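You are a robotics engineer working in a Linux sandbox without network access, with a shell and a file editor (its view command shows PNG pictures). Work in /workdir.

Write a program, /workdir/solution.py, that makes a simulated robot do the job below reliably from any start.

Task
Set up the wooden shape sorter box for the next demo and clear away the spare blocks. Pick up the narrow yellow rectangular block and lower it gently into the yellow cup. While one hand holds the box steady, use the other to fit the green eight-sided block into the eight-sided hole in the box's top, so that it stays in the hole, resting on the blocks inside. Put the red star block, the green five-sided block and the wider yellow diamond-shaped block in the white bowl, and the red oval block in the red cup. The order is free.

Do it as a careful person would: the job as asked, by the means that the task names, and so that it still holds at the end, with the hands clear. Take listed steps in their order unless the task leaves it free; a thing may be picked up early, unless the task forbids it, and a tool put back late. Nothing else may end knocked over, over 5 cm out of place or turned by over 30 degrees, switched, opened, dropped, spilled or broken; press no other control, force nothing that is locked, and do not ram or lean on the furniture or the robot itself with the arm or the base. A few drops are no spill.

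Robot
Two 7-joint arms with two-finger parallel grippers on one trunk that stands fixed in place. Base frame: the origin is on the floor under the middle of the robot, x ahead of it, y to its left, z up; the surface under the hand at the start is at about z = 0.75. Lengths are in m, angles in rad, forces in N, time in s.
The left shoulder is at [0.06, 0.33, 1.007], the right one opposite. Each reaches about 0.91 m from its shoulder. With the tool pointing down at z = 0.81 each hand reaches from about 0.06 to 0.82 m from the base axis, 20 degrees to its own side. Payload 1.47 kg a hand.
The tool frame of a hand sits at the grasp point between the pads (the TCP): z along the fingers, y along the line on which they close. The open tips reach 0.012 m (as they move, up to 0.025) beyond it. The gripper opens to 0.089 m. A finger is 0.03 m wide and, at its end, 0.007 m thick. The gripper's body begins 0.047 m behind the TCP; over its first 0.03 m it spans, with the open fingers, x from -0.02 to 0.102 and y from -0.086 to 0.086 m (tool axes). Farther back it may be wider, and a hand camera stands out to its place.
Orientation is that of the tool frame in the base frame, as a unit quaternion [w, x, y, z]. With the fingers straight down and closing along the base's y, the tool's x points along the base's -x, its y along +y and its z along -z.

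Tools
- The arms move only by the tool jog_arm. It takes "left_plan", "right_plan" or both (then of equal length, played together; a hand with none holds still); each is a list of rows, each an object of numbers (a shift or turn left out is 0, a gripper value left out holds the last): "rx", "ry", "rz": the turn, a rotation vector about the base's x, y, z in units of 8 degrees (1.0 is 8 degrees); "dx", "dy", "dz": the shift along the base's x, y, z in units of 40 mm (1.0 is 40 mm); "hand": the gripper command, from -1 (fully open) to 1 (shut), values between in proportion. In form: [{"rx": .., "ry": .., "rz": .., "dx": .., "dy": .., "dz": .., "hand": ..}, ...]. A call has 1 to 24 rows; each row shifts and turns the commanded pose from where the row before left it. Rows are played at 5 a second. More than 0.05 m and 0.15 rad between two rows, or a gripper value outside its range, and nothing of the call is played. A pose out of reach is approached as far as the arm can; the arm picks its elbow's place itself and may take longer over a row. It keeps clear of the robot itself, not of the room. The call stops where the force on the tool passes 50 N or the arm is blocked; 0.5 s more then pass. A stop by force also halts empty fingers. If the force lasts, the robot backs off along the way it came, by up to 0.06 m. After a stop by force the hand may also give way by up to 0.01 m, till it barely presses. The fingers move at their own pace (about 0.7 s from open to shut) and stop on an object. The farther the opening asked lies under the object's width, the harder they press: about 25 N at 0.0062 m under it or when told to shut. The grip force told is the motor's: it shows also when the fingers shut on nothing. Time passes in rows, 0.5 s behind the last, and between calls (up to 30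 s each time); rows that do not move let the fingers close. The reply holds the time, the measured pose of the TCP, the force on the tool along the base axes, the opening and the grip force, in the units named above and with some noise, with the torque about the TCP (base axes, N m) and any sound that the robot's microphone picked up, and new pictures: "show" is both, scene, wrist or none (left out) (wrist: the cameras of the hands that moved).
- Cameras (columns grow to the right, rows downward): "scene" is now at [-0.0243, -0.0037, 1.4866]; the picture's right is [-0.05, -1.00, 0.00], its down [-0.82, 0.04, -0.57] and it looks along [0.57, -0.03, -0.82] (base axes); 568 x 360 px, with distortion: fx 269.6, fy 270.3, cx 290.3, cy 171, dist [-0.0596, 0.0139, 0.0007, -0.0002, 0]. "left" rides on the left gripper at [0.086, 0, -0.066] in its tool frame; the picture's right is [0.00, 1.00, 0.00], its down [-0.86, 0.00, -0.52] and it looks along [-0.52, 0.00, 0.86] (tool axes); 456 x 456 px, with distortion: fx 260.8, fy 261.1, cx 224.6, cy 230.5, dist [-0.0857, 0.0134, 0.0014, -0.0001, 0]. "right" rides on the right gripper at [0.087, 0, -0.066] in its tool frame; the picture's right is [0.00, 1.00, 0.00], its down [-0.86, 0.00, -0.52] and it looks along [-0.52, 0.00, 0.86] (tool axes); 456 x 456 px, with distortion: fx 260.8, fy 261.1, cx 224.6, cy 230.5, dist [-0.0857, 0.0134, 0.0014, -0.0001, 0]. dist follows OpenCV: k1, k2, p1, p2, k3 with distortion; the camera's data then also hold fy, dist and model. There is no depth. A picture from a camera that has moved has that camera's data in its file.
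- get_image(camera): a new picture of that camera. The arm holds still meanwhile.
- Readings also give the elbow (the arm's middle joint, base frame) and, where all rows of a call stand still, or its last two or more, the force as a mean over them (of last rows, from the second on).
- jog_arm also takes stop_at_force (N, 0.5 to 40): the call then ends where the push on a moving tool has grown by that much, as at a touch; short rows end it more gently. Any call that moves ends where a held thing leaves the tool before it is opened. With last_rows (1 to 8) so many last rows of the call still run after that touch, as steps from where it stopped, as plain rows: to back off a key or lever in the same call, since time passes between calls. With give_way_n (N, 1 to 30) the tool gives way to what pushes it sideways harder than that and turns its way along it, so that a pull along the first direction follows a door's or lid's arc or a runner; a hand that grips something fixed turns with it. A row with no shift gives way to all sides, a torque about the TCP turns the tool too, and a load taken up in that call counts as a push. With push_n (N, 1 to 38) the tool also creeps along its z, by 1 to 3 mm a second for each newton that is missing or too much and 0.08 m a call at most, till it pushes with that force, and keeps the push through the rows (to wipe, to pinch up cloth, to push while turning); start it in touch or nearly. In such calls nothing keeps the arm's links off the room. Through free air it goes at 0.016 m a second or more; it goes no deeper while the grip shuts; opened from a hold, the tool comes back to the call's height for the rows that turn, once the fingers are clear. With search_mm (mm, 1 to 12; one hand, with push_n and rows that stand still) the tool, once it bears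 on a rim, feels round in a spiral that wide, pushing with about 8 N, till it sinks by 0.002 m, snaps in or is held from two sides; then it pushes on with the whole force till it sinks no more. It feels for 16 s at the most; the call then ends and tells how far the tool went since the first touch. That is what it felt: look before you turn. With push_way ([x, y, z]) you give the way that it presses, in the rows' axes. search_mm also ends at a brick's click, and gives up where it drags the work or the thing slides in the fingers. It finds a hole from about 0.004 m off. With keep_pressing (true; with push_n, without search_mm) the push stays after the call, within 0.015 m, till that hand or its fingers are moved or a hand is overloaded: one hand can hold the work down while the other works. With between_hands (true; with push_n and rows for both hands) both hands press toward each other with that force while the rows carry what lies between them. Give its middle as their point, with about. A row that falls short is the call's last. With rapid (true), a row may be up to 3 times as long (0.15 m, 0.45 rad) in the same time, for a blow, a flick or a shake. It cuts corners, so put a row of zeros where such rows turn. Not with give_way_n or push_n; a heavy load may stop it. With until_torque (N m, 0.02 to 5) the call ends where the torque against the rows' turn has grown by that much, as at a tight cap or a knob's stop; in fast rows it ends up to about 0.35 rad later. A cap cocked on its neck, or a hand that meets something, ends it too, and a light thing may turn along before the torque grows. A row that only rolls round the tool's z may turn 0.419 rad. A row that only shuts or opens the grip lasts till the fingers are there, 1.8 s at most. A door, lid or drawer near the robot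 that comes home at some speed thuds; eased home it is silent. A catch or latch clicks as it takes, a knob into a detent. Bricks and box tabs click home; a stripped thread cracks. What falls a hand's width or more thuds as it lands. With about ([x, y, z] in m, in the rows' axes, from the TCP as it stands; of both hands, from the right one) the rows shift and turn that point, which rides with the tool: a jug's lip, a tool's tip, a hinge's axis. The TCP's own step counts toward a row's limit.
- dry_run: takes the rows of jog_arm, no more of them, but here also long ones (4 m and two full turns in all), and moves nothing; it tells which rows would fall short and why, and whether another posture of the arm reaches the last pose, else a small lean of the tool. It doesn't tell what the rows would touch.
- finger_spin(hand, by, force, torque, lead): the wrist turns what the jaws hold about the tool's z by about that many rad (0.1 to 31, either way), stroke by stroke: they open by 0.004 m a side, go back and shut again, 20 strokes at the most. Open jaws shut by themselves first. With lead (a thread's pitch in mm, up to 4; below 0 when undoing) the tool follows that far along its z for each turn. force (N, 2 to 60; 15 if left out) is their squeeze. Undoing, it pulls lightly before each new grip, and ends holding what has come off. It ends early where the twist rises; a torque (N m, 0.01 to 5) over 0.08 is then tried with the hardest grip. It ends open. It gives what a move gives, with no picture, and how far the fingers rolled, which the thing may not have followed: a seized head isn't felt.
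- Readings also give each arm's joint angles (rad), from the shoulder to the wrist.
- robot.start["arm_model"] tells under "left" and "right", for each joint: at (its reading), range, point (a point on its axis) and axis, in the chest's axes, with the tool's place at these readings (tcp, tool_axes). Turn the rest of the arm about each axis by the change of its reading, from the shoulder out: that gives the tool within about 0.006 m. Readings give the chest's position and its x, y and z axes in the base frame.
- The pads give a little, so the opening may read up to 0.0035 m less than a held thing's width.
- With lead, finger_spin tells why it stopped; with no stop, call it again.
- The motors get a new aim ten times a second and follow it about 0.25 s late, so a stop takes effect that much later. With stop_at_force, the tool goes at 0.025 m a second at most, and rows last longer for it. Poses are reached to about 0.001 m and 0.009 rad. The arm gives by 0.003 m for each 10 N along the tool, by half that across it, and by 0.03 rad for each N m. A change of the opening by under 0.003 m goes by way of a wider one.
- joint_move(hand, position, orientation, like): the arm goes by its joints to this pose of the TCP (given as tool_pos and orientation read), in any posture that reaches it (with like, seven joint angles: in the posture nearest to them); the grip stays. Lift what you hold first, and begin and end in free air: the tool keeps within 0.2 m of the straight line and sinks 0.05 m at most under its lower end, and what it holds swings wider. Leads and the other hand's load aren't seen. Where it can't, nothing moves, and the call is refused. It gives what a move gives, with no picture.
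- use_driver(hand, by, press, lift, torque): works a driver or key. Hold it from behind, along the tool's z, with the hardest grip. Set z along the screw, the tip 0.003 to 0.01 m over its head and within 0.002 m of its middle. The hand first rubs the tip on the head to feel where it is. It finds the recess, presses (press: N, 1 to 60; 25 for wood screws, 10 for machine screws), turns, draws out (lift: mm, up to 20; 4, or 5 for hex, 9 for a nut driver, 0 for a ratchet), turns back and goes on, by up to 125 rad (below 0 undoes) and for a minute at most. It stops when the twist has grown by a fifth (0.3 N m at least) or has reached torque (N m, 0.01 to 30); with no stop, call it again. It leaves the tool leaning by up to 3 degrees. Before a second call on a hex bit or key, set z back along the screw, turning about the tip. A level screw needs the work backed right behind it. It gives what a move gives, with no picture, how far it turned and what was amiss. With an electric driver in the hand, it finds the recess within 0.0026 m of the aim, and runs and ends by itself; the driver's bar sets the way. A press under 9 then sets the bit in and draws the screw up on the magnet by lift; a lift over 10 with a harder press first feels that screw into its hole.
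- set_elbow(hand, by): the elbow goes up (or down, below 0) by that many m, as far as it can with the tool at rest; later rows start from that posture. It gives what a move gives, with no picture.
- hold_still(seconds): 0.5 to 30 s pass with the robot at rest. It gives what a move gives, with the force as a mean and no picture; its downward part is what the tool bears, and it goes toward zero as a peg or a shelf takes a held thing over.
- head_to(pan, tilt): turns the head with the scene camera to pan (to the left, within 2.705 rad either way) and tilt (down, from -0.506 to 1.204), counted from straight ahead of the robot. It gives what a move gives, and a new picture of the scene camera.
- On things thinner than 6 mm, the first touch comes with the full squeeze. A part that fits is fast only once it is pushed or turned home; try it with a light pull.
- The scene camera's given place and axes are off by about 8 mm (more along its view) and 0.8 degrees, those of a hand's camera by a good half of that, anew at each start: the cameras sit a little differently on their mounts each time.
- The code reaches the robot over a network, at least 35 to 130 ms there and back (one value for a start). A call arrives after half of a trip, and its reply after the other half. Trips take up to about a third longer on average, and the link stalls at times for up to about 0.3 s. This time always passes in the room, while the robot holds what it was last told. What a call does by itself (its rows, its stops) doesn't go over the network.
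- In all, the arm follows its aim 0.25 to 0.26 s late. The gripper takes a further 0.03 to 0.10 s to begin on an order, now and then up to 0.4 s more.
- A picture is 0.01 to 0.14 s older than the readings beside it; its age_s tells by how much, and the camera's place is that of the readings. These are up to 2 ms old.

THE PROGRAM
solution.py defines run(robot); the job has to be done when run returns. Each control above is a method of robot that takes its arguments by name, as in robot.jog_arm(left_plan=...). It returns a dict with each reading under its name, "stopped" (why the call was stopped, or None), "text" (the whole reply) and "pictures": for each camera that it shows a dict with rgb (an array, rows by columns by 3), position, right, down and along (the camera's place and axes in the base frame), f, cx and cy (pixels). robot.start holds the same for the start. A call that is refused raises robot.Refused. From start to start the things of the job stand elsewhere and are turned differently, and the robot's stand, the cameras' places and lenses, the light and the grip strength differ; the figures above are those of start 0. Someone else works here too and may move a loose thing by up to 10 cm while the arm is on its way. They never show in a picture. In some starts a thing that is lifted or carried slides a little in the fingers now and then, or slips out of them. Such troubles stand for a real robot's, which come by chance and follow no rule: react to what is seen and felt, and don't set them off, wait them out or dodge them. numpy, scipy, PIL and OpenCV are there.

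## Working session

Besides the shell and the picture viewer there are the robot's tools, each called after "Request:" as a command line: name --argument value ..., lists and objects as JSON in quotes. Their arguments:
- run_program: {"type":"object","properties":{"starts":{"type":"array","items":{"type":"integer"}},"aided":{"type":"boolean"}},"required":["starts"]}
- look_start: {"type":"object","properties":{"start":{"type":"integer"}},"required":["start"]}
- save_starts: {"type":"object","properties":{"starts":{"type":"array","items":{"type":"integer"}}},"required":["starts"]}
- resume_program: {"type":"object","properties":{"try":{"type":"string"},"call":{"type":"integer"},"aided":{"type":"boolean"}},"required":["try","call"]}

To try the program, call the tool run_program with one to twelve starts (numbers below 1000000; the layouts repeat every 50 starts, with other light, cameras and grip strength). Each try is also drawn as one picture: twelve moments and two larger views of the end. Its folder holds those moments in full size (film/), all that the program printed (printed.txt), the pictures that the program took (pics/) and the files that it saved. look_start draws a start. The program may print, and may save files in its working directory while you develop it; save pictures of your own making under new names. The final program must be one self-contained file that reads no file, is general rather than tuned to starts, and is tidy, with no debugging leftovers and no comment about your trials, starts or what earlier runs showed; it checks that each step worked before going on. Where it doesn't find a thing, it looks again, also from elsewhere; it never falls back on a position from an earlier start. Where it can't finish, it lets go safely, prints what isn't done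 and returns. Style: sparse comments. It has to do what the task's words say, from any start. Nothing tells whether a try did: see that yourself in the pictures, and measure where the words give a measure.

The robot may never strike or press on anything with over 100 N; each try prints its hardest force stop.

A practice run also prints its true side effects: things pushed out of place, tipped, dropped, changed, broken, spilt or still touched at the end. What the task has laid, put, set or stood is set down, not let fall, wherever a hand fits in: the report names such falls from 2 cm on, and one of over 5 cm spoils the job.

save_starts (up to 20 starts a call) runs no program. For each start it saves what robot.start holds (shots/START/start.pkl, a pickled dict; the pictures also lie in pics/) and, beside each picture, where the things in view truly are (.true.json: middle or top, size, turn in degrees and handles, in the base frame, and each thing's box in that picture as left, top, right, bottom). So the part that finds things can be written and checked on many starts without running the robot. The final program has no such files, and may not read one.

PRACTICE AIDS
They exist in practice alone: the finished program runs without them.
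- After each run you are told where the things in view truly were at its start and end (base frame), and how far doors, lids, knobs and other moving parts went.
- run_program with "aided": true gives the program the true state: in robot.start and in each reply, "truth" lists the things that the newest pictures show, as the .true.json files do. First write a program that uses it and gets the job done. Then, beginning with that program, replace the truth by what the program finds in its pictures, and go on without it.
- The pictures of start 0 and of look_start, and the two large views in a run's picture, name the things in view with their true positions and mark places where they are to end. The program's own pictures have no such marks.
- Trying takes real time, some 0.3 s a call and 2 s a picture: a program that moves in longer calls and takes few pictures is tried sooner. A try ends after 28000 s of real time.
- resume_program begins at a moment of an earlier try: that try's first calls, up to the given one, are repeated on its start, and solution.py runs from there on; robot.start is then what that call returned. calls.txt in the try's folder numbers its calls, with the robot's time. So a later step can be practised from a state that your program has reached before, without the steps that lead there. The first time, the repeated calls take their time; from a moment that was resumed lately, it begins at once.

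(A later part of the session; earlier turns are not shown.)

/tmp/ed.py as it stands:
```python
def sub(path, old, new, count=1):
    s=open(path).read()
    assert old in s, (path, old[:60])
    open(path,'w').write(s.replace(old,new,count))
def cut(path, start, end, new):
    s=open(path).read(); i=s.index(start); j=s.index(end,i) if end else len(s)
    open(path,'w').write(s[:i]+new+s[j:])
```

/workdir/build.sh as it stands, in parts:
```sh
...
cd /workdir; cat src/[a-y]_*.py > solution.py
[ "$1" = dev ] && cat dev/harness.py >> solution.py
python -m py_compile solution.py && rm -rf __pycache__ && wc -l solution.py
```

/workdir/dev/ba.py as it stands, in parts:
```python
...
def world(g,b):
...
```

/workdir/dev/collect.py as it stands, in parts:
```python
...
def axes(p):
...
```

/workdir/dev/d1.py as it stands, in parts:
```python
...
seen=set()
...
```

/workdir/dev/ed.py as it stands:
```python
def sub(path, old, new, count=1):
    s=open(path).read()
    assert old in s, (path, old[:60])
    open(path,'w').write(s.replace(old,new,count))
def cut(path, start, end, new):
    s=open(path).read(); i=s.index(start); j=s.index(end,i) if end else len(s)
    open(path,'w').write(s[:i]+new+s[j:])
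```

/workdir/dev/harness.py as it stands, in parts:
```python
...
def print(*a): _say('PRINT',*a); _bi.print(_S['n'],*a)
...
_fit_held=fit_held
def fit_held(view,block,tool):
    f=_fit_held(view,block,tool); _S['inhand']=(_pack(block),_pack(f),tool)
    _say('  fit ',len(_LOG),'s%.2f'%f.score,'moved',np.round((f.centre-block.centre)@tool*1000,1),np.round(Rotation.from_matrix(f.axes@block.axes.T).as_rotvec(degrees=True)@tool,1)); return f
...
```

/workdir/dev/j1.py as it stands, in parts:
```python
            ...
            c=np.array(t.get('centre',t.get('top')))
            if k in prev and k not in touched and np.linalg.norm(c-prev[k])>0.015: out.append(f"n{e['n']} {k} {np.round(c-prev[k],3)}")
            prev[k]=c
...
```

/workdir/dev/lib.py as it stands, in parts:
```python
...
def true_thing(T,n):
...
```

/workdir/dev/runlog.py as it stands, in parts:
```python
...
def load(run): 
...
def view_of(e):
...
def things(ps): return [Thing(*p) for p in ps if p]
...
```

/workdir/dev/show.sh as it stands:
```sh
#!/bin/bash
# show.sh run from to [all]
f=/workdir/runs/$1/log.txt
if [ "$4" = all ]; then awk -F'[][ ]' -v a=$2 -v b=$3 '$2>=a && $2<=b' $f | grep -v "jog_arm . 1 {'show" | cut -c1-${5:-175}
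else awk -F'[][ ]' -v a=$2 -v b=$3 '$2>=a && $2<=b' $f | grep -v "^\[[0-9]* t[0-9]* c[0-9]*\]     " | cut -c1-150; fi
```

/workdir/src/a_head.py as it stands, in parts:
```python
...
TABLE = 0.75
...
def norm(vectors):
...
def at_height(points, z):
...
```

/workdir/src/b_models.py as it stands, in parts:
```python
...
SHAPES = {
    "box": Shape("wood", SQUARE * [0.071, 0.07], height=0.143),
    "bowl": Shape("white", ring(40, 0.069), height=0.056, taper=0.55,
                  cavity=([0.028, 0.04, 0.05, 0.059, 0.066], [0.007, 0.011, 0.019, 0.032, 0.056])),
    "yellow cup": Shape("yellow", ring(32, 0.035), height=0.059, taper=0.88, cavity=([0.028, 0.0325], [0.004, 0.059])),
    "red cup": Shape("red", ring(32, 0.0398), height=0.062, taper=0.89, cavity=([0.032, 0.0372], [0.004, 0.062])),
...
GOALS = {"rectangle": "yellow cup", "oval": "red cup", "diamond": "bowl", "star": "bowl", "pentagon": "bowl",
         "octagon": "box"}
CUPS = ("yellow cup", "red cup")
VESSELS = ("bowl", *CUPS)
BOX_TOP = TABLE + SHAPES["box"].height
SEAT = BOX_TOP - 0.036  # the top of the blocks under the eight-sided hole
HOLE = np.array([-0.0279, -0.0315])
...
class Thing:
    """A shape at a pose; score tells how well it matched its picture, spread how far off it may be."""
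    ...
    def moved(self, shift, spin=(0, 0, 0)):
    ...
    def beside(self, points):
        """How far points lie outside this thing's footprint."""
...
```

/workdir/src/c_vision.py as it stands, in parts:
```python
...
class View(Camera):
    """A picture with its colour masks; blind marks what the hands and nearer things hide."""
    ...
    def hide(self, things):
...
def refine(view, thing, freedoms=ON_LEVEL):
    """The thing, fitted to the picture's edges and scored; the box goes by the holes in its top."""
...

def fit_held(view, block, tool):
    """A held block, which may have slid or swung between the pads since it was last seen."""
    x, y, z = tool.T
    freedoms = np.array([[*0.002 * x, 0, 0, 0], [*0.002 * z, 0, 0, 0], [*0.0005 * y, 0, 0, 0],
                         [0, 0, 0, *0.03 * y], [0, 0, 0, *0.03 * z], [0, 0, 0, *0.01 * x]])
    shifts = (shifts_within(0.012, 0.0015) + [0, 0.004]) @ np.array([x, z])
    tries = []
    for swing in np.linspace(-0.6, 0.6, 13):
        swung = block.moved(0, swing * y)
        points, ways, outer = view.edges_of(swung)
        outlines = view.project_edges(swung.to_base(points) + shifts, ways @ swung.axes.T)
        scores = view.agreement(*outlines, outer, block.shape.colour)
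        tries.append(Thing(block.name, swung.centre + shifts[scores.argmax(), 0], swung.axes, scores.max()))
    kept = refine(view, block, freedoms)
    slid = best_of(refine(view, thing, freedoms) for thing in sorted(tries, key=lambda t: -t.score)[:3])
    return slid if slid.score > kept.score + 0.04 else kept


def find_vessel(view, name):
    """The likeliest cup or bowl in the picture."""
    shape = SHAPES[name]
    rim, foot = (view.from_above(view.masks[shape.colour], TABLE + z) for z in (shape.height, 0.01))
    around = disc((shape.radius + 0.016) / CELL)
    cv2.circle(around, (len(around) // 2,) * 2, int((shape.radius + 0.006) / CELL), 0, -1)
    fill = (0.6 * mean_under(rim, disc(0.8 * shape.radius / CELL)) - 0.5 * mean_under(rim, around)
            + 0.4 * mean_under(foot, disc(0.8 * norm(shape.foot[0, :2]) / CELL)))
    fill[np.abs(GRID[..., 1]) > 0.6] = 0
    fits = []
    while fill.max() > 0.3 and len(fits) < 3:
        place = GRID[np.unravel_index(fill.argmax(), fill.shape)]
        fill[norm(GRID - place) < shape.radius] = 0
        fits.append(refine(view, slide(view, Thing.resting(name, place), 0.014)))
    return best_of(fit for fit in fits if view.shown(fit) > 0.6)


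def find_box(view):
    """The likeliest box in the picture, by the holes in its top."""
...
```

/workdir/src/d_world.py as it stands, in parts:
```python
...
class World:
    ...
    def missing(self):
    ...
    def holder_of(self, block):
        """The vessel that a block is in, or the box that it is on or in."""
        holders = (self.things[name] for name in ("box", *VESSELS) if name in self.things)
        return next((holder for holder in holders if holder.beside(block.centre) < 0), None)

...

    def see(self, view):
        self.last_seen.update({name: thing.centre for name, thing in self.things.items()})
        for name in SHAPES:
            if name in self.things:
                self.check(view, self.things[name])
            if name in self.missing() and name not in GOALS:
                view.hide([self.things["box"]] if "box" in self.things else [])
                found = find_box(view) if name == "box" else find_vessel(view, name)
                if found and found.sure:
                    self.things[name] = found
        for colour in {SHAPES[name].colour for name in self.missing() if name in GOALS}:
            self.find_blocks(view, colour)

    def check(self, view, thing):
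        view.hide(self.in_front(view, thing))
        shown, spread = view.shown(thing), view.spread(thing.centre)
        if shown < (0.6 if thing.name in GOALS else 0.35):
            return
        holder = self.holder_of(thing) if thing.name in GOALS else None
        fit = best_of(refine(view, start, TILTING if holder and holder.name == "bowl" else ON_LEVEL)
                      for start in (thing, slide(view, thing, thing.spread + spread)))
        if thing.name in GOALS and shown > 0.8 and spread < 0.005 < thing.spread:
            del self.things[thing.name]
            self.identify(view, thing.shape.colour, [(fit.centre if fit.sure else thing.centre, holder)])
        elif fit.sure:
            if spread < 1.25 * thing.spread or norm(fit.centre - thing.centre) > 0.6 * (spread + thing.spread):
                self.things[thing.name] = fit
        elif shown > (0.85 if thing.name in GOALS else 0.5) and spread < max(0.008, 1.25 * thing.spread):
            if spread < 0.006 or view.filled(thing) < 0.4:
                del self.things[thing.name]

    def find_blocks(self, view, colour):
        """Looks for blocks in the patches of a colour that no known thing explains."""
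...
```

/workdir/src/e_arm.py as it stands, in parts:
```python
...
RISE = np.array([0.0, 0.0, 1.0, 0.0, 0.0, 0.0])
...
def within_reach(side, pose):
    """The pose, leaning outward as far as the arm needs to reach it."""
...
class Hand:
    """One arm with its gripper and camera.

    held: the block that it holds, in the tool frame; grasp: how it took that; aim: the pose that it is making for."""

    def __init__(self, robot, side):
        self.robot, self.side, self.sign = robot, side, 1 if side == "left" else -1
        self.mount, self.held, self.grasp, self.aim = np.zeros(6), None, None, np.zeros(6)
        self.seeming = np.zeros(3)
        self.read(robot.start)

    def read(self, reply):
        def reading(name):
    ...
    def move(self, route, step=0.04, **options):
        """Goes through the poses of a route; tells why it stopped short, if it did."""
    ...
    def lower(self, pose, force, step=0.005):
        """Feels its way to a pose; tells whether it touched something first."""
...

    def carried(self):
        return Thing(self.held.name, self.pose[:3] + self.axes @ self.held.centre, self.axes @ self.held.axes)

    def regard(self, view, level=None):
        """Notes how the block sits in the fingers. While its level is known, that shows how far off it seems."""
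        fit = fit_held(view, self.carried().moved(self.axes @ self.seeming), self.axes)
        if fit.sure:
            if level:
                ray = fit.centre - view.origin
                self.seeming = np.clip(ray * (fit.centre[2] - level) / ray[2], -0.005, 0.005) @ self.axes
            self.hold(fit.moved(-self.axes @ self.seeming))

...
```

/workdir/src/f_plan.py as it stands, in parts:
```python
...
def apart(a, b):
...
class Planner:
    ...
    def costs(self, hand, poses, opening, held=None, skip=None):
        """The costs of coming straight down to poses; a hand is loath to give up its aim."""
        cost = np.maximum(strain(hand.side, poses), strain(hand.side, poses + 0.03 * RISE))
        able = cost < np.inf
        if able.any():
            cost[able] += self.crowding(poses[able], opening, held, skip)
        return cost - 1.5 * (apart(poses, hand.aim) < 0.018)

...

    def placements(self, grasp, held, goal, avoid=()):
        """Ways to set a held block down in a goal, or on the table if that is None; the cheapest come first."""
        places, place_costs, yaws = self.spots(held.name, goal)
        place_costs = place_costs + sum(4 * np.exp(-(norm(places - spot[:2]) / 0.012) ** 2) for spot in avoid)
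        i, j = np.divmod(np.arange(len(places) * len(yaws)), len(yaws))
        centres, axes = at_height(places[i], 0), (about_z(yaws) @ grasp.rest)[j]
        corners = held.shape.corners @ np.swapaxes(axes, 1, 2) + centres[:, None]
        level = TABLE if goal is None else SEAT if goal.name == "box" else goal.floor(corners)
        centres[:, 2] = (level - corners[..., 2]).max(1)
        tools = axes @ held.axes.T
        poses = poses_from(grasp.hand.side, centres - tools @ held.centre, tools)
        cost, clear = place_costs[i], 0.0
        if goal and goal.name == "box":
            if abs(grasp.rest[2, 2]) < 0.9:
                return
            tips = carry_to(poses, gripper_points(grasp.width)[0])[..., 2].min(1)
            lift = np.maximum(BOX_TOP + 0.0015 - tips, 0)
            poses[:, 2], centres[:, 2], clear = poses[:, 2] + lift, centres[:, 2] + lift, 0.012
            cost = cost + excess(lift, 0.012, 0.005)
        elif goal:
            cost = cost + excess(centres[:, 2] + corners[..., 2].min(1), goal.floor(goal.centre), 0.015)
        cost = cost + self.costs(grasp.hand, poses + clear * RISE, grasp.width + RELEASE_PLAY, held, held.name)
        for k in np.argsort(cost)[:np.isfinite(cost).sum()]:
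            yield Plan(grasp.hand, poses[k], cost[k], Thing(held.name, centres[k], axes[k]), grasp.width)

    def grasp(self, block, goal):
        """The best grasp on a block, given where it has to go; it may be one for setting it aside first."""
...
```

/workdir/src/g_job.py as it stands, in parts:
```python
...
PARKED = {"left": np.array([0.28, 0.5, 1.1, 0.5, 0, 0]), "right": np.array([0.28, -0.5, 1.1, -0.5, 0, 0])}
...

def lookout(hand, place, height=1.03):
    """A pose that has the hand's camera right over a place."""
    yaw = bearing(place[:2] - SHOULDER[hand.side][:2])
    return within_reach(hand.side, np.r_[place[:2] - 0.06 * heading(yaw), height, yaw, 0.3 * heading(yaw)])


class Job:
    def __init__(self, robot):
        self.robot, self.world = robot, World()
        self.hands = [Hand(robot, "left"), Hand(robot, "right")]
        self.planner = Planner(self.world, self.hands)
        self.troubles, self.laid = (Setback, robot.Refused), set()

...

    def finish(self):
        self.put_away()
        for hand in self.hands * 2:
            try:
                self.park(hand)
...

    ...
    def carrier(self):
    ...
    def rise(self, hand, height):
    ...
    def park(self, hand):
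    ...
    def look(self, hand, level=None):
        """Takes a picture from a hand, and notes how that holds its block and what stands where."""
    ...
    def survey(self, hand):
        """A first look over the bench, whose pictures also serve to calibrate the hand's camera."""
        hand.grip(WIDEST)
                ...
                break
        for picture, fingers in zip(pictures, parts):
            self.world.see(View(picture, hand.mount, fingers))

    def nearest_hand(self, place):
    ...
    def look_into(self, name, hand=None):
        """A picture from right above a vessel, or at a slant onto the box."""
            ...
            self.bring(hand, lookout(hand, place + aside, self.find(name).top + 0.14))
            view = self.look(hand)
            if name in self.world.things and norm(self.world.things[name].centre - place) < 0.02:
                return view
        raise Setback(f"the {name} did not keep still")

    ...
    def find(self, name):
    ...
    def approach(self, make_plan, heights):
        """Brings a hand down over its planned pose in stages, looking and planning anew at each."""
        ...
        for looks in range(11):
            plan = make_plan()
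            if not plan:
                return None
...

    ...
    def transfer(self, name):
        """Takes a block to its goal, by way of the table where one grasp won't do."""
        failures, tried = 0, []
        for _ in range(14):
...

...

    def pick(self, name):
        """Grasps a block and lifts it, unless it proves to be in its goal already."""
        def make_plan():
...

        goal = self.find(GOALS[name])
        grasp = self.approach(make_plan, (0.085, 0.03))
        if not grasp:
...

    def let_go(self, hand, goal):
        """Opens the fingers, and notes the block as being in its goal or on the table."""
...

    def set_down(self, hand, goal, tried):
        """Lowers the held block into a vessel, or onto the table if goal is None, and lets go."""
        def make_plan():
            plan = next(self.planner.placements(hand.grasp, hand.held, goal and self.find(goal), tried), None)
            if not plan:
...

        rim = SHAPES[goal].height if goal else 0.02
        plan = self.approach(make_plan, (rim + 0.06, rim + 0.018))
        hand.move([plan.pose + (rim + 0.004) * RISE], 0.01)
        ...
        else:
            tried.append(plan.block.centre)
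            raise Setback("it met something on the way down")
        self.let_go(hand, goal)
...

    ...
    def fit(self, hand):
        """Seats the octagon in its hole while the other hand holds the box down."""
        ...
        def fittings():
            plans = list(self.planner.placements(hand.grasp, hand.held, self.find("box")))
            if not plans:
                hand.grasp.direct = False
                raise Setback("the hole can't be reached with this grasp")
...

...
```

```bash
cd /workdir/dev && sed -i "s/if k in prev and k not in touched/if k in prev and 'nesting' not in k and k not in touched/" j1.py && python j1.py 009 010 016 | cut -c1-250; cd ..; dev/show.sh 016_start9 14 48 | cut -c1-140 | head -90
```

```text
009_start0 []
009_start1 []
009_start2 []
009_start3 []
010_start1 []
010_start4 ['n42 cup yellow_top [-0.047 -0.022  0.148]', 'n44 cup yellow_top [0.001 0.001 0.101]', 'n46 cup yellow_top [ 0.123  0.002 -0.001]', 'n48 cup yellow_top [-0.182  0.104 -0.002]', 'n50 cup yellow_top [-0.008 -0.213  0.005]', 'n53 cup yellow_
010_start5 []
010_start6 []
010_start7 []
010_start8 ['n43 cup yellow_top [-0.058  0.025  0.147]', 'n45 cup yellow_top [ 0.002 -0.001  0.101]', 'n49 cup yellow_top [-0.072  0.108 -0.001]', 'n51 cup yellow_top [ 0.009 -0.212  0.   ]', 'n53 cup yellow_top [-0.263  0.283  0.07 ]', 'n55 cup yell
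016_start10 []
016_start11 ['n38 rectangle block [-0.314  0.036 -0.848]', 'n38 shape sorter box [ 0.001 -0.049  0.   ]', 'n38 octagon hole_top [ 0.002 -0.044  0.   ]', 'n38 clover block [ 0.02  -0.114 -0.02 ]', 'n38 triangle block [ 0.001 -0.057  0.   ]', 'n38 para
016_start12 []
016_start13 []
016_start14 []
016_start4 []
016_start8 []
016_start9 []
[14 t45 c12]  travel right [ 0.6  -0.26  1.12  0.    0.3   0.  ]
[16 t48 c12]  travel right [ 0.58 -0.2   1.1   0.    0.65  0.  ]
[18 t51 c13]  calibrate right True [ -2.476  -3.266  -4.943   0.387  -2.04  -12.616]
[18 t51 c13]   see 3 yellow cup [ 0.739 -0.074  0.78 ] s0.92 sp11 ERR [1.3 0.4]
[18 t51 c13]   see 3 oval [ 0.66  -0.071  0.77 ] s0.62 sp10 ERR [1.5 1.2 0. ] -1 tilt 0/0
[18 t51 c13]   see 3 star [ 0.466 -0.279  0.77 ] s0.60 sp9 ERR [0.9 1.6 0. ] 1 tilt 0/0
[18 t51 c13]   see 3 pentagon [ 0.514 -0.111  0.77 ] s0.75 sp9 ERR [1.5 1.  0. ] -1 tilt 0/0
[18 t51 c13]   see 3 octagon [0.43  0.147 0.77 ] s0.87 sp12 ERR [0.9 1.8 0. ] 4 tilt 0/0
[18 t51 c14]   see 4 bowl [ 0.777 -0.31   0.778] s1.10 sp9 ERR [1.1 2.3]
[18 t51 c14]   see 4 yellow cup [ 0.739 -0.073  0.78 ] s1.01 sp10 ERR [1.2 1.5]
[18 t51 c14]   see 4 red cup [ 0.804 -0.168  0.781] s1.02 sp9 ERR [0.9 1.2]
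[18 t51 c14]   see 4 oval [ 0.66  -0.071  0.77 ] s0.82 sp10 ERR [1.2 1.4 0. ] -0 tilt 0/0
[18 t51 c14]   see 4 star [ 0.466 -0.279  0.77 ] s0.58 sp10 ERR [1.4 1.9 0. ] -0 tilt 0/0
[18 t51 c14]   see 4 pentagon [ 0.514 -0.111  0.77 ] s0.67 sp10 ERR [1.4 0.6 0. ] 2 tilt 0/0
[18 t51 c14]   see 4 octagon [0.431 0.146 0.77 ] s0.82 sp13 ERR [1.7 0.6 0. ] -2 tilt 0/0
[18 t51 c14]   see 5 box [0.63  0.08  0.822] s0.88 sp10 ERR [0.2 0.4 0.5] 1 tilt 0/0
[18 t51 c15]   see 5 bowl [ 0.776 -0.31   0.778] s1.08 sp9 ERR [-0.1  1.9]
[18 t51 c15]   see 5 yellow cup [ 0.739 -0.073  0.78 ] s1.01 sp9 ERR [1.5 1.3]
[18 t51 c15]   see 5 red cup [ 0.804 -0.168  0.781] s1.04 sp9 ERR [1.1 1. ]
[18 t51 c15]   see 5 oval [ 0.661 -0.071  0.77 ] s0.64 sp9 ERR [1.5 1.  0. ] 3 tilt 0/0
[18 t51 c15]   see 5 star [ 0.467 -0.279  0.77 ] s0.57 sp9 ERR [1.6 1.5 0. ] 1 tilt 0/0
[18 t51 c15]   see 5 pentagon [ 0.515 -0.111  0.77 ] s0.88 sp9 ERR [1.8 0.6 0. ] 1 tilt 0/0
[18 t51 c15]   see 5 octagon [0.431 0.145 0.77 ] s0.77 sp12 ERR [1.6 0.3 0. ] -3 tilt 0/0
[18 t51 c15] == transfer ['rectangle']
[18 t51 c15] == pick ['rectangle']
[18 t51 c16]  grasp rectangle NONE
[18 t51 c16] PRINT rectangle: no grasp has room.
[18 t51 c16] == regroup []
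[19 t57 c16] == pick ['rectangle']
[19 t57 c17]  grasp rectangle NONE
[19 t57 c17] PRINT rectangle: no grasp has room.
[19 t57 c17] == regroup []
[20 t59 c17] == pick ['rectangle']
[20 t59 c17]  grasp rectangle NONE
[20 t59 c17] PRINT rectangle: no grasp has room.
[20 t59 c17] == regroup []
[21 t62 c17] == pick ['rectangle']
[21 t62 c17]  grasp rectangle NONE
[21 t62 c17] PRINT rectangle: no grasp has room.
[21 t62 c17] == regroup []
[22 t64 c17] == pick ['rectangle']
[22 t64 c17]  grasp rectangle NONE
[22 t64 c17] PRINT rectangle: no grasp has room.
[22 t64 c17] == regroup []
[23 t66 c17] == pick ['rectangle']
[23 t66 c17]  grasp rectangle NONE
[23 t66 c17] PRINT rectangle: no grasp has room.
[23 t66 c17] == regroup []
[24 t68 c17] == pick ['rectangle']
[24 t68 c17]  grasp rectangle NONE
[24 t68 c17] PRINT rectangle: no grasp has room.
[24 t68 c17] == regroup []
[25 t71 c17] == transfer ['oval']
[25 t71 c17] == pick ['oval']
[25 t71 c19]  grasp oval right [ 0.66  -0.069  0.8   -1.362  0.041 -0.196] cost 7.0 direct True w 0.0297
[25 t71 c19]  travel right [ 0.66  -0.069  0.885 -1.362  0.041 -0.196]
[29 t79 c21]   see 6 yellow cup [ 0.737 -0.074  0.78 ] s0.96 sp4 ERR [-0.5  0.3]
[29 t79 c21]   see 6 red cup [ 0.802 -0.168  0.781] s1.00 sp5 ERR [-1.   0.7]
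[29 t79 c21]   see 6 oval [ 0.659 -0.072  0.77 ] s0.81 sp4 ERR [-0.4  0.4  0. ] -3 tilt 0/0
[29 t79 c21]   see 6 diamond LOST
[29 t79 c21]   see 6 pentagon [ 0.513 -0.112  0.77 ] s0.84 sp5 ERR [0.6 0.3 0. ] 1 tilt 0/0
[29 t79 c21]  grasp oval right [ 0.658 -0.07   0.8   -1.471  0.02  -0.199] cost 5.3 direct True w 0.0297
[29 t79 c21]  travel right [ 0.658 -0.07   0.83  -1.471  0.02  -0.199]
[31 t84 c21]   see 7 yellow cup [ 0.737 -0.073  0.78 ] s0.93 sp3 ERR [-0.9  0.7]
[31 t84 c21]   see 7 oval [ 0.658 -0.071  0.77 ] s0.55 sp3 ERR [-0.5  0.7  0. ] -4 tilt 0/0
[31 t84 c22]  grasp oval right [ 0.658 -0.069  0.8   -1.479  0.018 -0.199] cost 3.9 direct True w 0.0297
[33 t87 c22]  lower (5,) False miss [-1.8  0.1  0.7 -0.8 -0.7 -1.3]
[36 t90 c22]   fit  8 s0.46 moved [ 0.2  2.1 -0. ] [ 0.8  0.9 -2.7]
[36 t90 c22]   held oval [ 0.656 -0.072  0.77 ] s0.00 sp3 ERR [-0.6  0.4  0. ] -1 tilt 1/0 [ 0.057 -0.002 -0.06 ]
[36 t90 c22]   see 8 yellow cup [ 0.737 -0.074  0.78 ] s0.87 sp3 ERR [-1.1  0.4]
[37 t92 c22] == set_down ['red cup']
[37 t92 c22]  travel right [ 0.802 -0.168  0.927  0.212  0.183  0.034]
[39 t98 c23]   fit  9 s0.42 moved [ 1.1 -0.6 -0.4] [-0.3 -1.2 -0.4]
[39 t98 c23]   held oval [ 0.807 -0.168  0.897] s0.00 sp3 ERR [0.7 0.6 0.3] -0 tilt 2/3 [ 0.057 -0.002 -0.06 ]
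[39 t98 c23]   see 9 bowl [ 0.777 -0.31   0.778] s1.07 sp6 ERR [1.2 1.9]
[39 t98 c23]   see 9 red cup [ 0.803 -0.169  0.781] s0.97 sp5 ERR [0.2 0.1]
[39 t98 c23]  travel right [ 0.802 -0.17   0.884  0.206  0.203  0.043]
[41 t101 c24]   fit  10 s0.43 moved [-8.4  0.4  5.1] [ 0.2 -7.3  0.1]
[41 t101 c24]   held oval [ 0.801 -0.169  0.847] s0.00 sp3 ERR [-6.5 -1.7 -6.8] 0 tilt 6/1 [ 0.057 -0.002 -0.06 ]
[41 t101 c24]   see 10 bowl [ 0.777 -0.31   0.778] s0.96 sp5 ERR [1.2 2. ]
[41 t101 c24]   see 10 red cup [ 0.804 -0.168  0.781] s0.92 sp4 ERR [0.8 0.6]
[41 t101 c24]  travel right [ 0.803 -0.168  0.891  0.207  0.329  0.066]
[43 t104 c25]   fit  11 s0.45 moved [ 6.9  0.  -4. ] [-0.4 10.1  2. ]
[43 t104 c25]   held oval [ 0.807 -0.167  0.86 ] s0.00 sp3 ERR [-0.6 -0.1 -1.2] -2 tilt 10/7 [ 0.057 -0.002 -0.06 ]
[43 t104 c25]   see 11 bowl [ 0.777 -0.31   0.778] s0.98 sp6 ERR [1.2 2. ]
[43 t104 c25]   see 11 red cup [ 0.803 -0.169  0.781] s0.94 sp4
[43 t104 c25] PRINT oval: there is no room to set it down.
[43 t104 c25] == regroup []
[45 t109 c25] == set_down []
[45 t109 c25]  travel right [ 0.619 -0.16   0.882  0.505  0.142  0.073]
```

```bash
cd /workdir && cat dev/h1.py; cat dev/p1.py; python - <<'E'
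import pickle
L=pickle.load(open('runs/016_start9/log.pkl','rb'))
print(L[10]['truth']['oval block']); print(L[10]['inhand'])
E
```

```text
# in-hand fits and block fits on logged views against the truth
from runlog import *
import collections
runs=sys.argv[1:]; R=collections.defaultdict(list); bad=[]
for run in runs:
    for i,e in enumerate(load(run)):
        v=None
        if e['inhand'] and e['truth']:
            b,f,tool=e['inhand']; b=Thing(*b); t=true_thing(e['truth'],b.name)
            tr=e['truth'].get(b.name+' block')
            if t is not None and tr.get('tilt',0)<2:
                v=view_of(e); v.blind=v.hands=v.hands*False
                t=min((Thing(b.name,t.centre,t.axes@about_z(k*b.shape.period)) for k in range(8)),key=lambda x:norm((x.axes-b.axes).ravel()))
                f=fit_held(v,t,tool); tilt=np.degrees(np.arccos(min(1,f.axes[2,2])))
                R['held '+b.name].append((f.score,norm(f.centre-t.centre)*1000,tilt))
                if tilt>5: bad.append((run,i,b.name,round(tilt)))
        if i%2: continue
        v=view_of(e); w=World(); w.things={x.name:x for x in things(e['before'])}
        for n in GOALS:
            if n not in w.things or not e['truth'] or n+' block' not in e['truth']: continue
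            t=true_thing(e['truth'],n); v.hide(w.in_front(v,t))
            if v.shown(t)<0.85 or v.spread(t.centre)>0.011: continue
            f=refine(v,t); other=[m for m in GOALS if m!=n and SHAPES[m].colour==t.shape.colour][0]
            g=fit_block(v,other,t.centre,t.bottom).score if i%6==0 else np.nan
            R[n].append((f.score,norm(f.centre-t.centre)*1000,f.score-g))
for k,a in sorted(R.items()):
    a=np.array(a); print(f'{k:15s} n{len(a)} score min/10%/med',np.percentile(a[:,0],[0,10,50]),'err med/max',np.percentile(a[:,1],[50,100]),'tilt|margin',np.nanpercentile(a[:,2],[0,10,50,90,100]))
print(bad)
from lib import *
def setup(s):
    S=pickle.load(open(f'/workdir/shots/{s}/start.pkl','rb')); T=truth(s)
    W=World(); H=[Hand(Fake(S),h) for h in('left','right')]
    for n in SHAPES:
        t=true_thing(T,n)
        if t is not None: W.things[n]=t
    return W,H,Planner(W,H)
def lean(p): return tool_axes(p)[2,0]
if __name__=='__main__':
  for s in map(int,sys.argv[1:]) if len(sys.argv)>1 else range(40):
    W,H,P=setup(s); t0=time.time(); o=f'{s:2d}'
    for n in GOALS:
        if n not in W.things or GOALS[n] not in W.things: o+=f' |{n[:3]} unseen'; W.things.pop(n,None); continue
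        o+=f' |{n[:3]} '
        for k in range(3):
            g=P.grasp(W.things[n])
            if g is None: o+='NONE'; break
            W.things.pop(n)
            p=next(P.placements(g,g.held(),W.things[GOALS[n]] if g.direct else None))
            o+=f'{g.hand.side[0]}{lean(g.pose):+.1f} {g.cost-p.cost:.0f}/{p.cost:.0f}'
            if g.direct:
                if n=='octagon':
                    st=P.steadying(p); o+=' NOSTEADY' if st is None else f' st {st.cost:.1f} {lean(st.pose):+.1f}'
                W.stow(p.block); break
            W.things[n]=p.block; o+='>'
    print(o,f'{time.time()-t0:.0f}s',flush=True)
{'name': 'oval block', 'centre': [0.807, -0.167, 0.854], 'size': [0.031, 0.045, 0.04], 'yaw': 105.0, 'tilt': 1, 'foot_top_z': [0.833, 0.874]}
(('oval', array([ 0.80741388, -0.16691544,  0.85416185]), array([[-0.26080656, -0.96522459, -0.01792825],
       [ 0.96539032, -0.26073802, -0.00610073],
       [ 0.001214  , -0.01889887,  0.99982066]]), 0.0, 0.003), ('oval', array([ 0.80057023, -0.16873915,  0.84730707]), array([[-0.25944529, -0.95969982,  0.10800185],
       [ 0.96568217, -0.25919726,  0.01657493],
       [ 0.01208683,  0.10859575,  0.99401251]]), np.float64(0.4256206568819055), np.float64(0.0029307816224146688)), array([[ 0.95366926,  0.2065503 ,  0.21875081],
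       [ 0.20072319, -0.97843248,  0.04878605],
       [ 0.22410967, -0.0026174 , -0.97456042]]))
```

```bash
cd /workdir/dev && cat > h2.py <<'E'
# true in-hand motion
from runlog import *
import os
for run in sorted(os.listdir('/workdir/runs')):
    if run[:3] not in sys.argv[1:] or not os.path.exists(f'/workdir/runs/{run}/log.pkl') or run=='016_start11': continue
    first=None; out=[]
    for i,e in enumerate(load(run)):
        if not e['inhand'] or not e['truth']:
            if not e['held'] : first=None
            continue
        b,f,tool=e['inhand']; tr=e['truth'].get(b[0]+' block')
        if not tr: continue
        c=(np.array(tr['centre'])-e['pic']['position'])@tool
        if first is None or first[0]!=b[0]: first=(b[0],c,tool,tr['tilt']); continue
        tilt=np.degrees(np.arccos(np.clip((tool@first[2].T)[2,2],-1,1)))
        d=(c-first[1])*1000
        if abs(d).max()>2 or abs(tilt-tr['tilt'])>3: out.append(f"{e['n']} {b[0][:4]} {np.round(d).astype(int)} {tr['tilt']}/{tilt:.0f}")
    print(run,' | '.join(out))
E
OMP_NUM_THREADS=1 python h2.py 009 010 016
```

```text
009_start0 117 star [-2  0  0] 2/2
009_start1 
009_start2 143 pent [2 0 1] 1/1
009_start3 171 octa [ 2  0 -1] 1/1
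010_start1 
010_start4 122 diam [0 0 3] 1/1 | 124 diam [0 0 3] 4/4
010_start5 
010_start6 
010_start7 59 oval [-1  0  4] 1/0 | 61 oval [-1  0  3] 3/2 | 84 diam [-1  1  9] 0/2 | 86 diam [-1  1  9] 1/2
010_start8 
016_start10 35 rect [2 0 0] 0/1
016_start12 88 diam [1 0 4] 0/1
016_start13 33 rect [-1 -1  5] 1/2 | 35 rect [-1  0  5] 2/1 | 37 rect [0 0 5] 20/21 | 39 rect [-1  0  5] 19/20 | 41 rect [0 1 5] 2/1 | 43 rect [0 0 5] 0/1 | 149 pent [2 1 0] 3/1
016_start14 31 rect [ 0 -2 -1] 3/3 | 63 oval [1 1 7] 2/2 | 86 diam [0 0 5] 1/0 | 88 diam [0 0 5] 0/1 | 111 star [ 4  0 -1] 1/0 | 113 star [4 0 0] 1/2 | 161 octa [-2  1  4] 2/2 | 165 octa [-2  1  4] 2/2 | 169 octa [-1  2  3] 1/1 | 171 octa [-1  1  3] 1/1
016_start4 58 oval [ 0 -1  6] 1/1 | 60 oval [0 0 6] 1/1
016_start8 
016_start9 
```

```bash
cd /workdir && PYTHONPATH=dev python - <<'E'
from ed import *
cut('src/c_vision.py','    kept = refine(view, block, freedoms)','def find_vessel','''    kept = refine(view, block, freedoms)
    slid = [refine(view, thing, freedoms) for thing in sorted(tries, key=plausibility, reverse=True)[:3]]
    return max([kept, *slid], key=lambda fit: plausibility(fit) + 0.04 * (fit is kept))


''')
sub('src/c_vision.py','''    x, y, z = tool.T
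    freedoms''','''    def plausibility(fit):
        return fit.score - 6 * abs((fit.centre - block.centre) @ x) - 0.25 * np.linalg.norm(fit.axes - block.axes)

    x, y, z = tool.T
    freedoms''')
E
cd dev && cat > h3.py <<'E'
from runlog import *
import os
R=[]
for run in sorted(os.listdir('/workdir/runs')):
    if run[:3] not in sys.argv[1:] or not os.path.exists(f'/workdir/runs/{run}/log.pkl') or run=='016_start11': continue
    out=[]
    for i,e in enumerate(load(run)):
        if not e['inhand'] or not e['truth']: continue
        b,f0,tool=e['inhand']; b=Thing(*b); f0=Thing(*f0); tr=e['truth'].get(b.name+' block')
        if not tr: continue
        t=true_thing(e['truth'],b.name); v=view_of(e); v.blind=v.hands=v.hands*False
        f=fit_held(v,b,tool)
        tl=lambda f: np.degrees(np.arccos(min(1,abs(f.axes[2,2]))))
        er=lambda f:(round(norm(f.centre-t.centre)*1000,1),round(abs(tl(f)-tr['tilt'])))
        R.append(er(f0)+er(f))
        if max(er(f0)[0],er(f)[0])>4 or max(er(f0)[1],er(f)[1])>4: out.append(f"{e['n']} {b.name[:4]} prior{er(b)} old{er(f0)} new{er(f)} s{f.score:.2f}".replace('np.float64',''))
    if out: print(run,' | '.join(out))
print(np.percentile(R,[50,90,99],axis=0))
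E
OMP_NUM_THREADS=1 python h3.py 009 010 016
```

```text
009_start0 83 diam prior((2.8), 0) old((4.1), 0) new((4.1), 0) s0.59
009_start2 139 pent prior((1.1), 1) old((14.1), 32) new((1.4), 1) s0.62 | 141 pent prior((13.4), 34) old((1.8), 0) new((13.7), 33) s0.35
009_start3 171 octa prior((3.6), 1) old((4.2), 1) new((4.2), 1) s0.52
010_start4 28 rect prior((1.0), 0) old((1.7), 2) new((2.1), 7) s0.59 | 122 diam prior((2.1), 1) old((4.4), 2) new((4.4), 2) s0.59 | 124 diam prior((4.1), 4) old((4.1), 4) new((4.1), 4) s0.64
010_start5 42 rect prior((1.5), 5) old((1.3), 5) new((1.3), 5) s0.54
010_start8 150 star prior((4.2), 1) old((4.3), 1) new((4.2), 1) s0.61 | 170 pent prior((1.0), 0) old((5.0), 11) new((0.8), 1) s0.62 | 173 pent prior((5.2), 11) old((4.7), 10) new((4.7), 10) s0.61 | 175 pent prior((4.6), 10) old((4.9), 10) new((4.6), 9) s0.59 | 185 pent prior((4.7), 10) old((4.6), 10) new((4.3), 9) s0.62 | 187 pent prior((4.1), 10) old((4.0), 10) new((3.7), 9) s0.63 | 197 pent prior((4.4), 10) old((4.4), 9) new((4.1), 9) s0.60 | 199 pent prior((4.2), 11) old((4.4), 11) new((4.2), 10) s0.61 | 209 pent prior((4.8), 11) old((5.1), 11) new((4.7), 10) s0.69 | 211 pent prior((4.6), 11) old((4.8), 11) new((4.5), 10) s0.65 | 213 pent prior((5.2), 11) old((5.1), 11) new((5.0), 10) s0.65 | 215 pent prior((5.5), 11) old((5.3), 11) new((5.0), 10) s0.65 | 233 pent prior((3.0), 0) old((5.1), 11) new((1.3), 2) s0.70 | 236 pent prior((4.5), 11) old((4.2), 10) new((4.2), 10) s0.58 | 238 pent prior((4.1), 10) old((3.8), 9) new((3.8), 9) s0.62 | 248 pent prior((4.3), 10) old((3.9), 9) new((3.9), 9) s0.60 | 250 pent prior((3.7), 9) old((3.8), 9) new((3.4), 8) s0.63 | 260 pent prior((3.9), 9) old((4.4), 9) new((3.9), 8) s0.58 | 262 pent prior((5.0), 9) old((4.8), 9) new((4.4), 8) s0.61 | 272 pent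 prior((4.2), 9) old((4.5), 8) new((4.1), 8) s0.68 | 274 pent prior((4.5), 10) old((4.7), 10) new((4.4), 9) s0.62 | 292 pent prior((2.6), 0) old((5.5), 10) new((1.3), 1) s0.68 | 295 pent prior((5.0), 11) old((4.5), 10) new((4.5), 10) s0.57 | 297 pent prior((5.0), 10) old((4.5), 9) new((4.3), 9) s0.61 | 319 octa prior((2.1), 0) old((1.2), 1) new((2.9), 5) s0.61
016_start10 91 diam prior((2.7), 1) old((4.1), 0) new((4.1), 0) s0.72 | 141 pent prior((3.7), 0) old((4.1), 0) new((4.1), 0) s0.60
016_start13 35 rect prior((1.3), 2) old((7.9), 20) new((1.0), 2) s0.41 | 37 rect prior((8.6), 20) old((5.1), 19) new((5.1), 19) s0.43 | 39 rect prior((4.8), 19) old((0.7), 2) new((2.1), 18) s0.43
016_start4 85 diam prior((2.7), 2) old((4.2), 0) new((4.2), 0) s0.78
016_start8 160 octa prior((1.8), 0) old((4.1), 4) new((4.1), 4) s0.52
016_start9 41 oval prior((0.5), 0) old((9.4), 5) new((0.7), 0) s0.36 | 43 oval prior((9.2), 7) old((1.3), 3) new((7.5), 6) s0.41
[[ 1.8   1.    1.8   1.  ]
 [ 3.85  2.    3.75  2.  ]
 [ 5.35 11.    5.   10.  ]]
```

```bash
cd /workdir && PYTHONPATH=dev python - <<'E'
from ed import *
# in-hand anchor
sub('src/c_vision.py','''def fit_held(view, block, tool):
    """A held block, which may have slid or swung between the pads since it was last seen."""
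    def plausibility(fit):
        return fit.score - 6 * abs((fit.centre - block.centre) @ x) - 0.25 * np.linalg.norm(fit.axes - block.axes)
''','''def fit_held(view, block, taken, tool):
    """A held block, which may have slid between the pads; a swing from how it was taken needs clearer evidence."""
    def plausibility(fit):
        return fit.score - 6 * abs((fit.centre - taken.centre) @ x) - 0.25 * np.linalg.norm(fit.axes - taken.axes)
''')
sub('src/e_arm.py','''    def carried(self):
        return Thing(self.held.name, self.pose[:3] + self.axes @ self.held.centre, self.axes @ self.held.axes)
''','''    def carried(self, held=None):
        held = held or self.held
        return Thing(held.name, self.pose[:3] + self.axes @ held.centre, self.axes @ held.axes)
''')
sub('src/e_arm.py','self.carried().moved(self.axes @ self.seeming), self.axes)','self.carried().moved(self.axes @ self.seeming), self.carried(self.grasp.held()), self.axes)')
sub('src/e_arm.py','''    held: the block that it holds, in the tool frame; grasp: how it took that; aim: the pose that it is making for."""''',
'''    held: the block that it holds, in the tool frame; grasp: how it took that;
    aim: the pose that it is making for; shunned: aims that came to nothing."""''')
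sub('src/e_arm.py','''        self.seeming = np.zeros(3)
''','''        self.seeming, self.shunned = np.zeros(3), []
''')
sub('dev/harness.py','''def fit_held(view,block,tool):
    f=_fit_held(view,block,tool)''','''def fit_held(view,block,taken,tool):
    f=_fit_held(view,block,taken,tool)''')
# world: holders first
cut('src/d_world.py','    def see(self, view):','    def check(','''    def see(self, view):
        self.last_seen.update({name: thing.centre for name, thing in self.things.items()})
        for name in HOLDERS:
            if name in self.things:
                self.check(view, self.things[name])
        self.find_holders(view)
        for name in GOALS:
            if name in self.things:
                self.check(view, self.things[name])
        for colour in ("yellow", "red", "green") if "box" in self.things else ():
            if any(SHAPES[name].colour == colour for name in self.missing() if name in GOALS):
                self.find_blocks(view, colour)

    def find_holders(self, view):
        """Looks for the box and the vessels that are missing; a block thought to stand in their place is forgotten."""
        for name in (name for name in HOLDERS if name not in self.things):
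            view.hide([self.things["box"]] if "box" in self.things else [])
            found = find_box(view) if name == "box" else find_vessel(view, name)
            if found and found.sure:
                self.things = {key: thing for key, thing in self.things.items()
                               if key in HOLDERS or found.beside(thing.centre) > 0.008}
                self.things[name] = found

''')
s=open('src/d_world.py').read().replace('for name in ("box", *VESSELS) if','for name in HOLDERS if'); open('src/d_world.py','w').write(s)
sub('src/b_models.py','VESSELS = ("bowl", *CUPS)\n','VESSELS = ("bowl", *CUPS)\nHOLDERS = ("box", *VESSELS)\n')
# planner: shun
sub('src/f_plan.py','''        return cost - 1.5 * (apart(poses, hand.aim) < 0.018)''','''        for pose in hand.shunned:
            cost += 3 * np.exp(-(norm((poses - pose)[:, :3]) / 0.012) ** 2) + 3 * np.exp(-(apart(poses, pose) / 0.08) ** 2)
        return cost - 1.5 * (apart(poses, hand.aim) < 0.018)''')
sub('src/f_plan.py','def placements(self, grasp, held, goal, avoid=()):','def placements(self, grasp, held, goal):')
sub('src/f_plan.py','''        place_costs = place_costs + sum(4 * np.exp(-(norm(places - spot[:2]) / 0.012) ** 2) for spot in avoid)
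''','')
# job
cut('src/g_job.py','        self.troubles, self.laid','    def finish(','''        self.troubles, self.setbacks, self.laid = (Setback, robot.Refused), 0, set()

    def run(self):
        for hand in self.hands:
            self.park(hand)
        views = [view for hand in self.hands for view in self.survey(hand)]
        for view in views:
            self.world.find_holders(view)
        for view in views:
            self.world.see(view)
        for name in list(GOALS) * 3:
            if name not in self.world.done and self.setbacks < MOST_SETBACKS:
                self.transfer(name)

''')
sub('src/g_job.py','''        for picture, fingers in zip(pictures, parts):
            self.world.see(View(picture, hand.mount, fingers))
''','''        return [View(picture, hand.mount, fingers) for picture, fingers in zip(pictures, parts)]
''')
sub('src/g_job.py','\n\ndef lookout(','MOST_SETBACKS = 20\n\n\ndef lookout(')
sub('src/g_job.py','''            plan = make_plan()
            if not plan:''','''            self.find("box")
            plan = make_plan()
            if not plan:''')
cut('src/g_job.py','        failures, tried = 0, []','    def pick(','''        limit = self.setbacks + 4
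        for _ in range(12):
            hand = self.carrier()
            try:
                if not hand:
                    if self.setbacks > limit - 4:
                        self.look_into(name)
                        self.look_into(GOALS[name])
                    self.pick(name)
                elif hand.held.name != name or not hand.grasp.direct:
                    self.set_down(hand, None)
                elif name == "octagon":
                    self.fit(hand)
                else:
                    self.set_down(hand, GOALS[name])
            except self.troubles as trouble:
                print(f"{name}: {trouble}.")
                self.regroup()
            if name in self.world.done or self.setbacks >= limit:
                break
        self.put_away()

    def regroup(self):
        """After a setback the hands draw clear, and whatever fell comes to rest."""
        self.setbacks += 1
        for hand in sorted(self.hands, key=lambda each: each.held is None):
            if apart(hand.pose, PARKED[hand.side]) > 0.02:
                hand.shunned.append(hand.aim)
            if hand.pose[2] < 1.0:
                with contextlib.suppress(*self.troubles):
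                    hand.move([within_reach(hand.side, hand.pose + 0.06 * RISE)], 0.01)
            if hand.grasp and not hand.held:
                self.world.last_seen[self.world.held] = at_height(hand.pose, TABLE)
                self.world.held = hand.grasp = None
        self.robot.hold_still(seconds=1.5)

    def put_away(self):
        """Sets a block that is still held down on a free spot, or at last on whatever is under it."""
        for attempt in range(4):
            hand = self.carrier()
            try:
                if hand and attempt < 3:
                    self.set_down(hand, None)
                elif hand:
                    hand.lower(hand.pose - (hand.carried().bottom - TABLE + 0.01) * RISE, 4)
                    self.let_go(hand, None)
                    self.rise(hand, 0.06)
            except self.troubles:
                self.regroup()

''')
sub('src/g_job.py','self.approach(make_plan, (0.085, 0.03))','self.approach(make_plan, (0.14, 0.03))')
sub('src/g_job.py','def set_down(self, hand, goal, tried):','def set_down(self, hand, goal):')
sub('src/g_job.py','goal and self.find(goal), tried), None)','goal and self.find(goal)), None)')
sub('src/g_job.py','(rim + 0.06, rim + 0.018)','(0.15, rim + 0.018)')
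sub('src/g_job.py','''            tried.append(plan.block.centre)
''','')
sub('src/g_job.py','''            self.look(hand)
            plan = min(fittings(), key=lambda each: apart(each.pose, fitting.pose))
            if apart(plan.pose, fitting.pose) > 0.012:''','''            self.look(hand)
            plan = "box" in self.world.things and min(fittings(), key=lambda each: apart(each.pose, fitting.pose))
            if not plan or apart(plan.pose, fitting.pose) > 0.012:''')
E
./build.sh dev
```

```text
1663 solution.py
```

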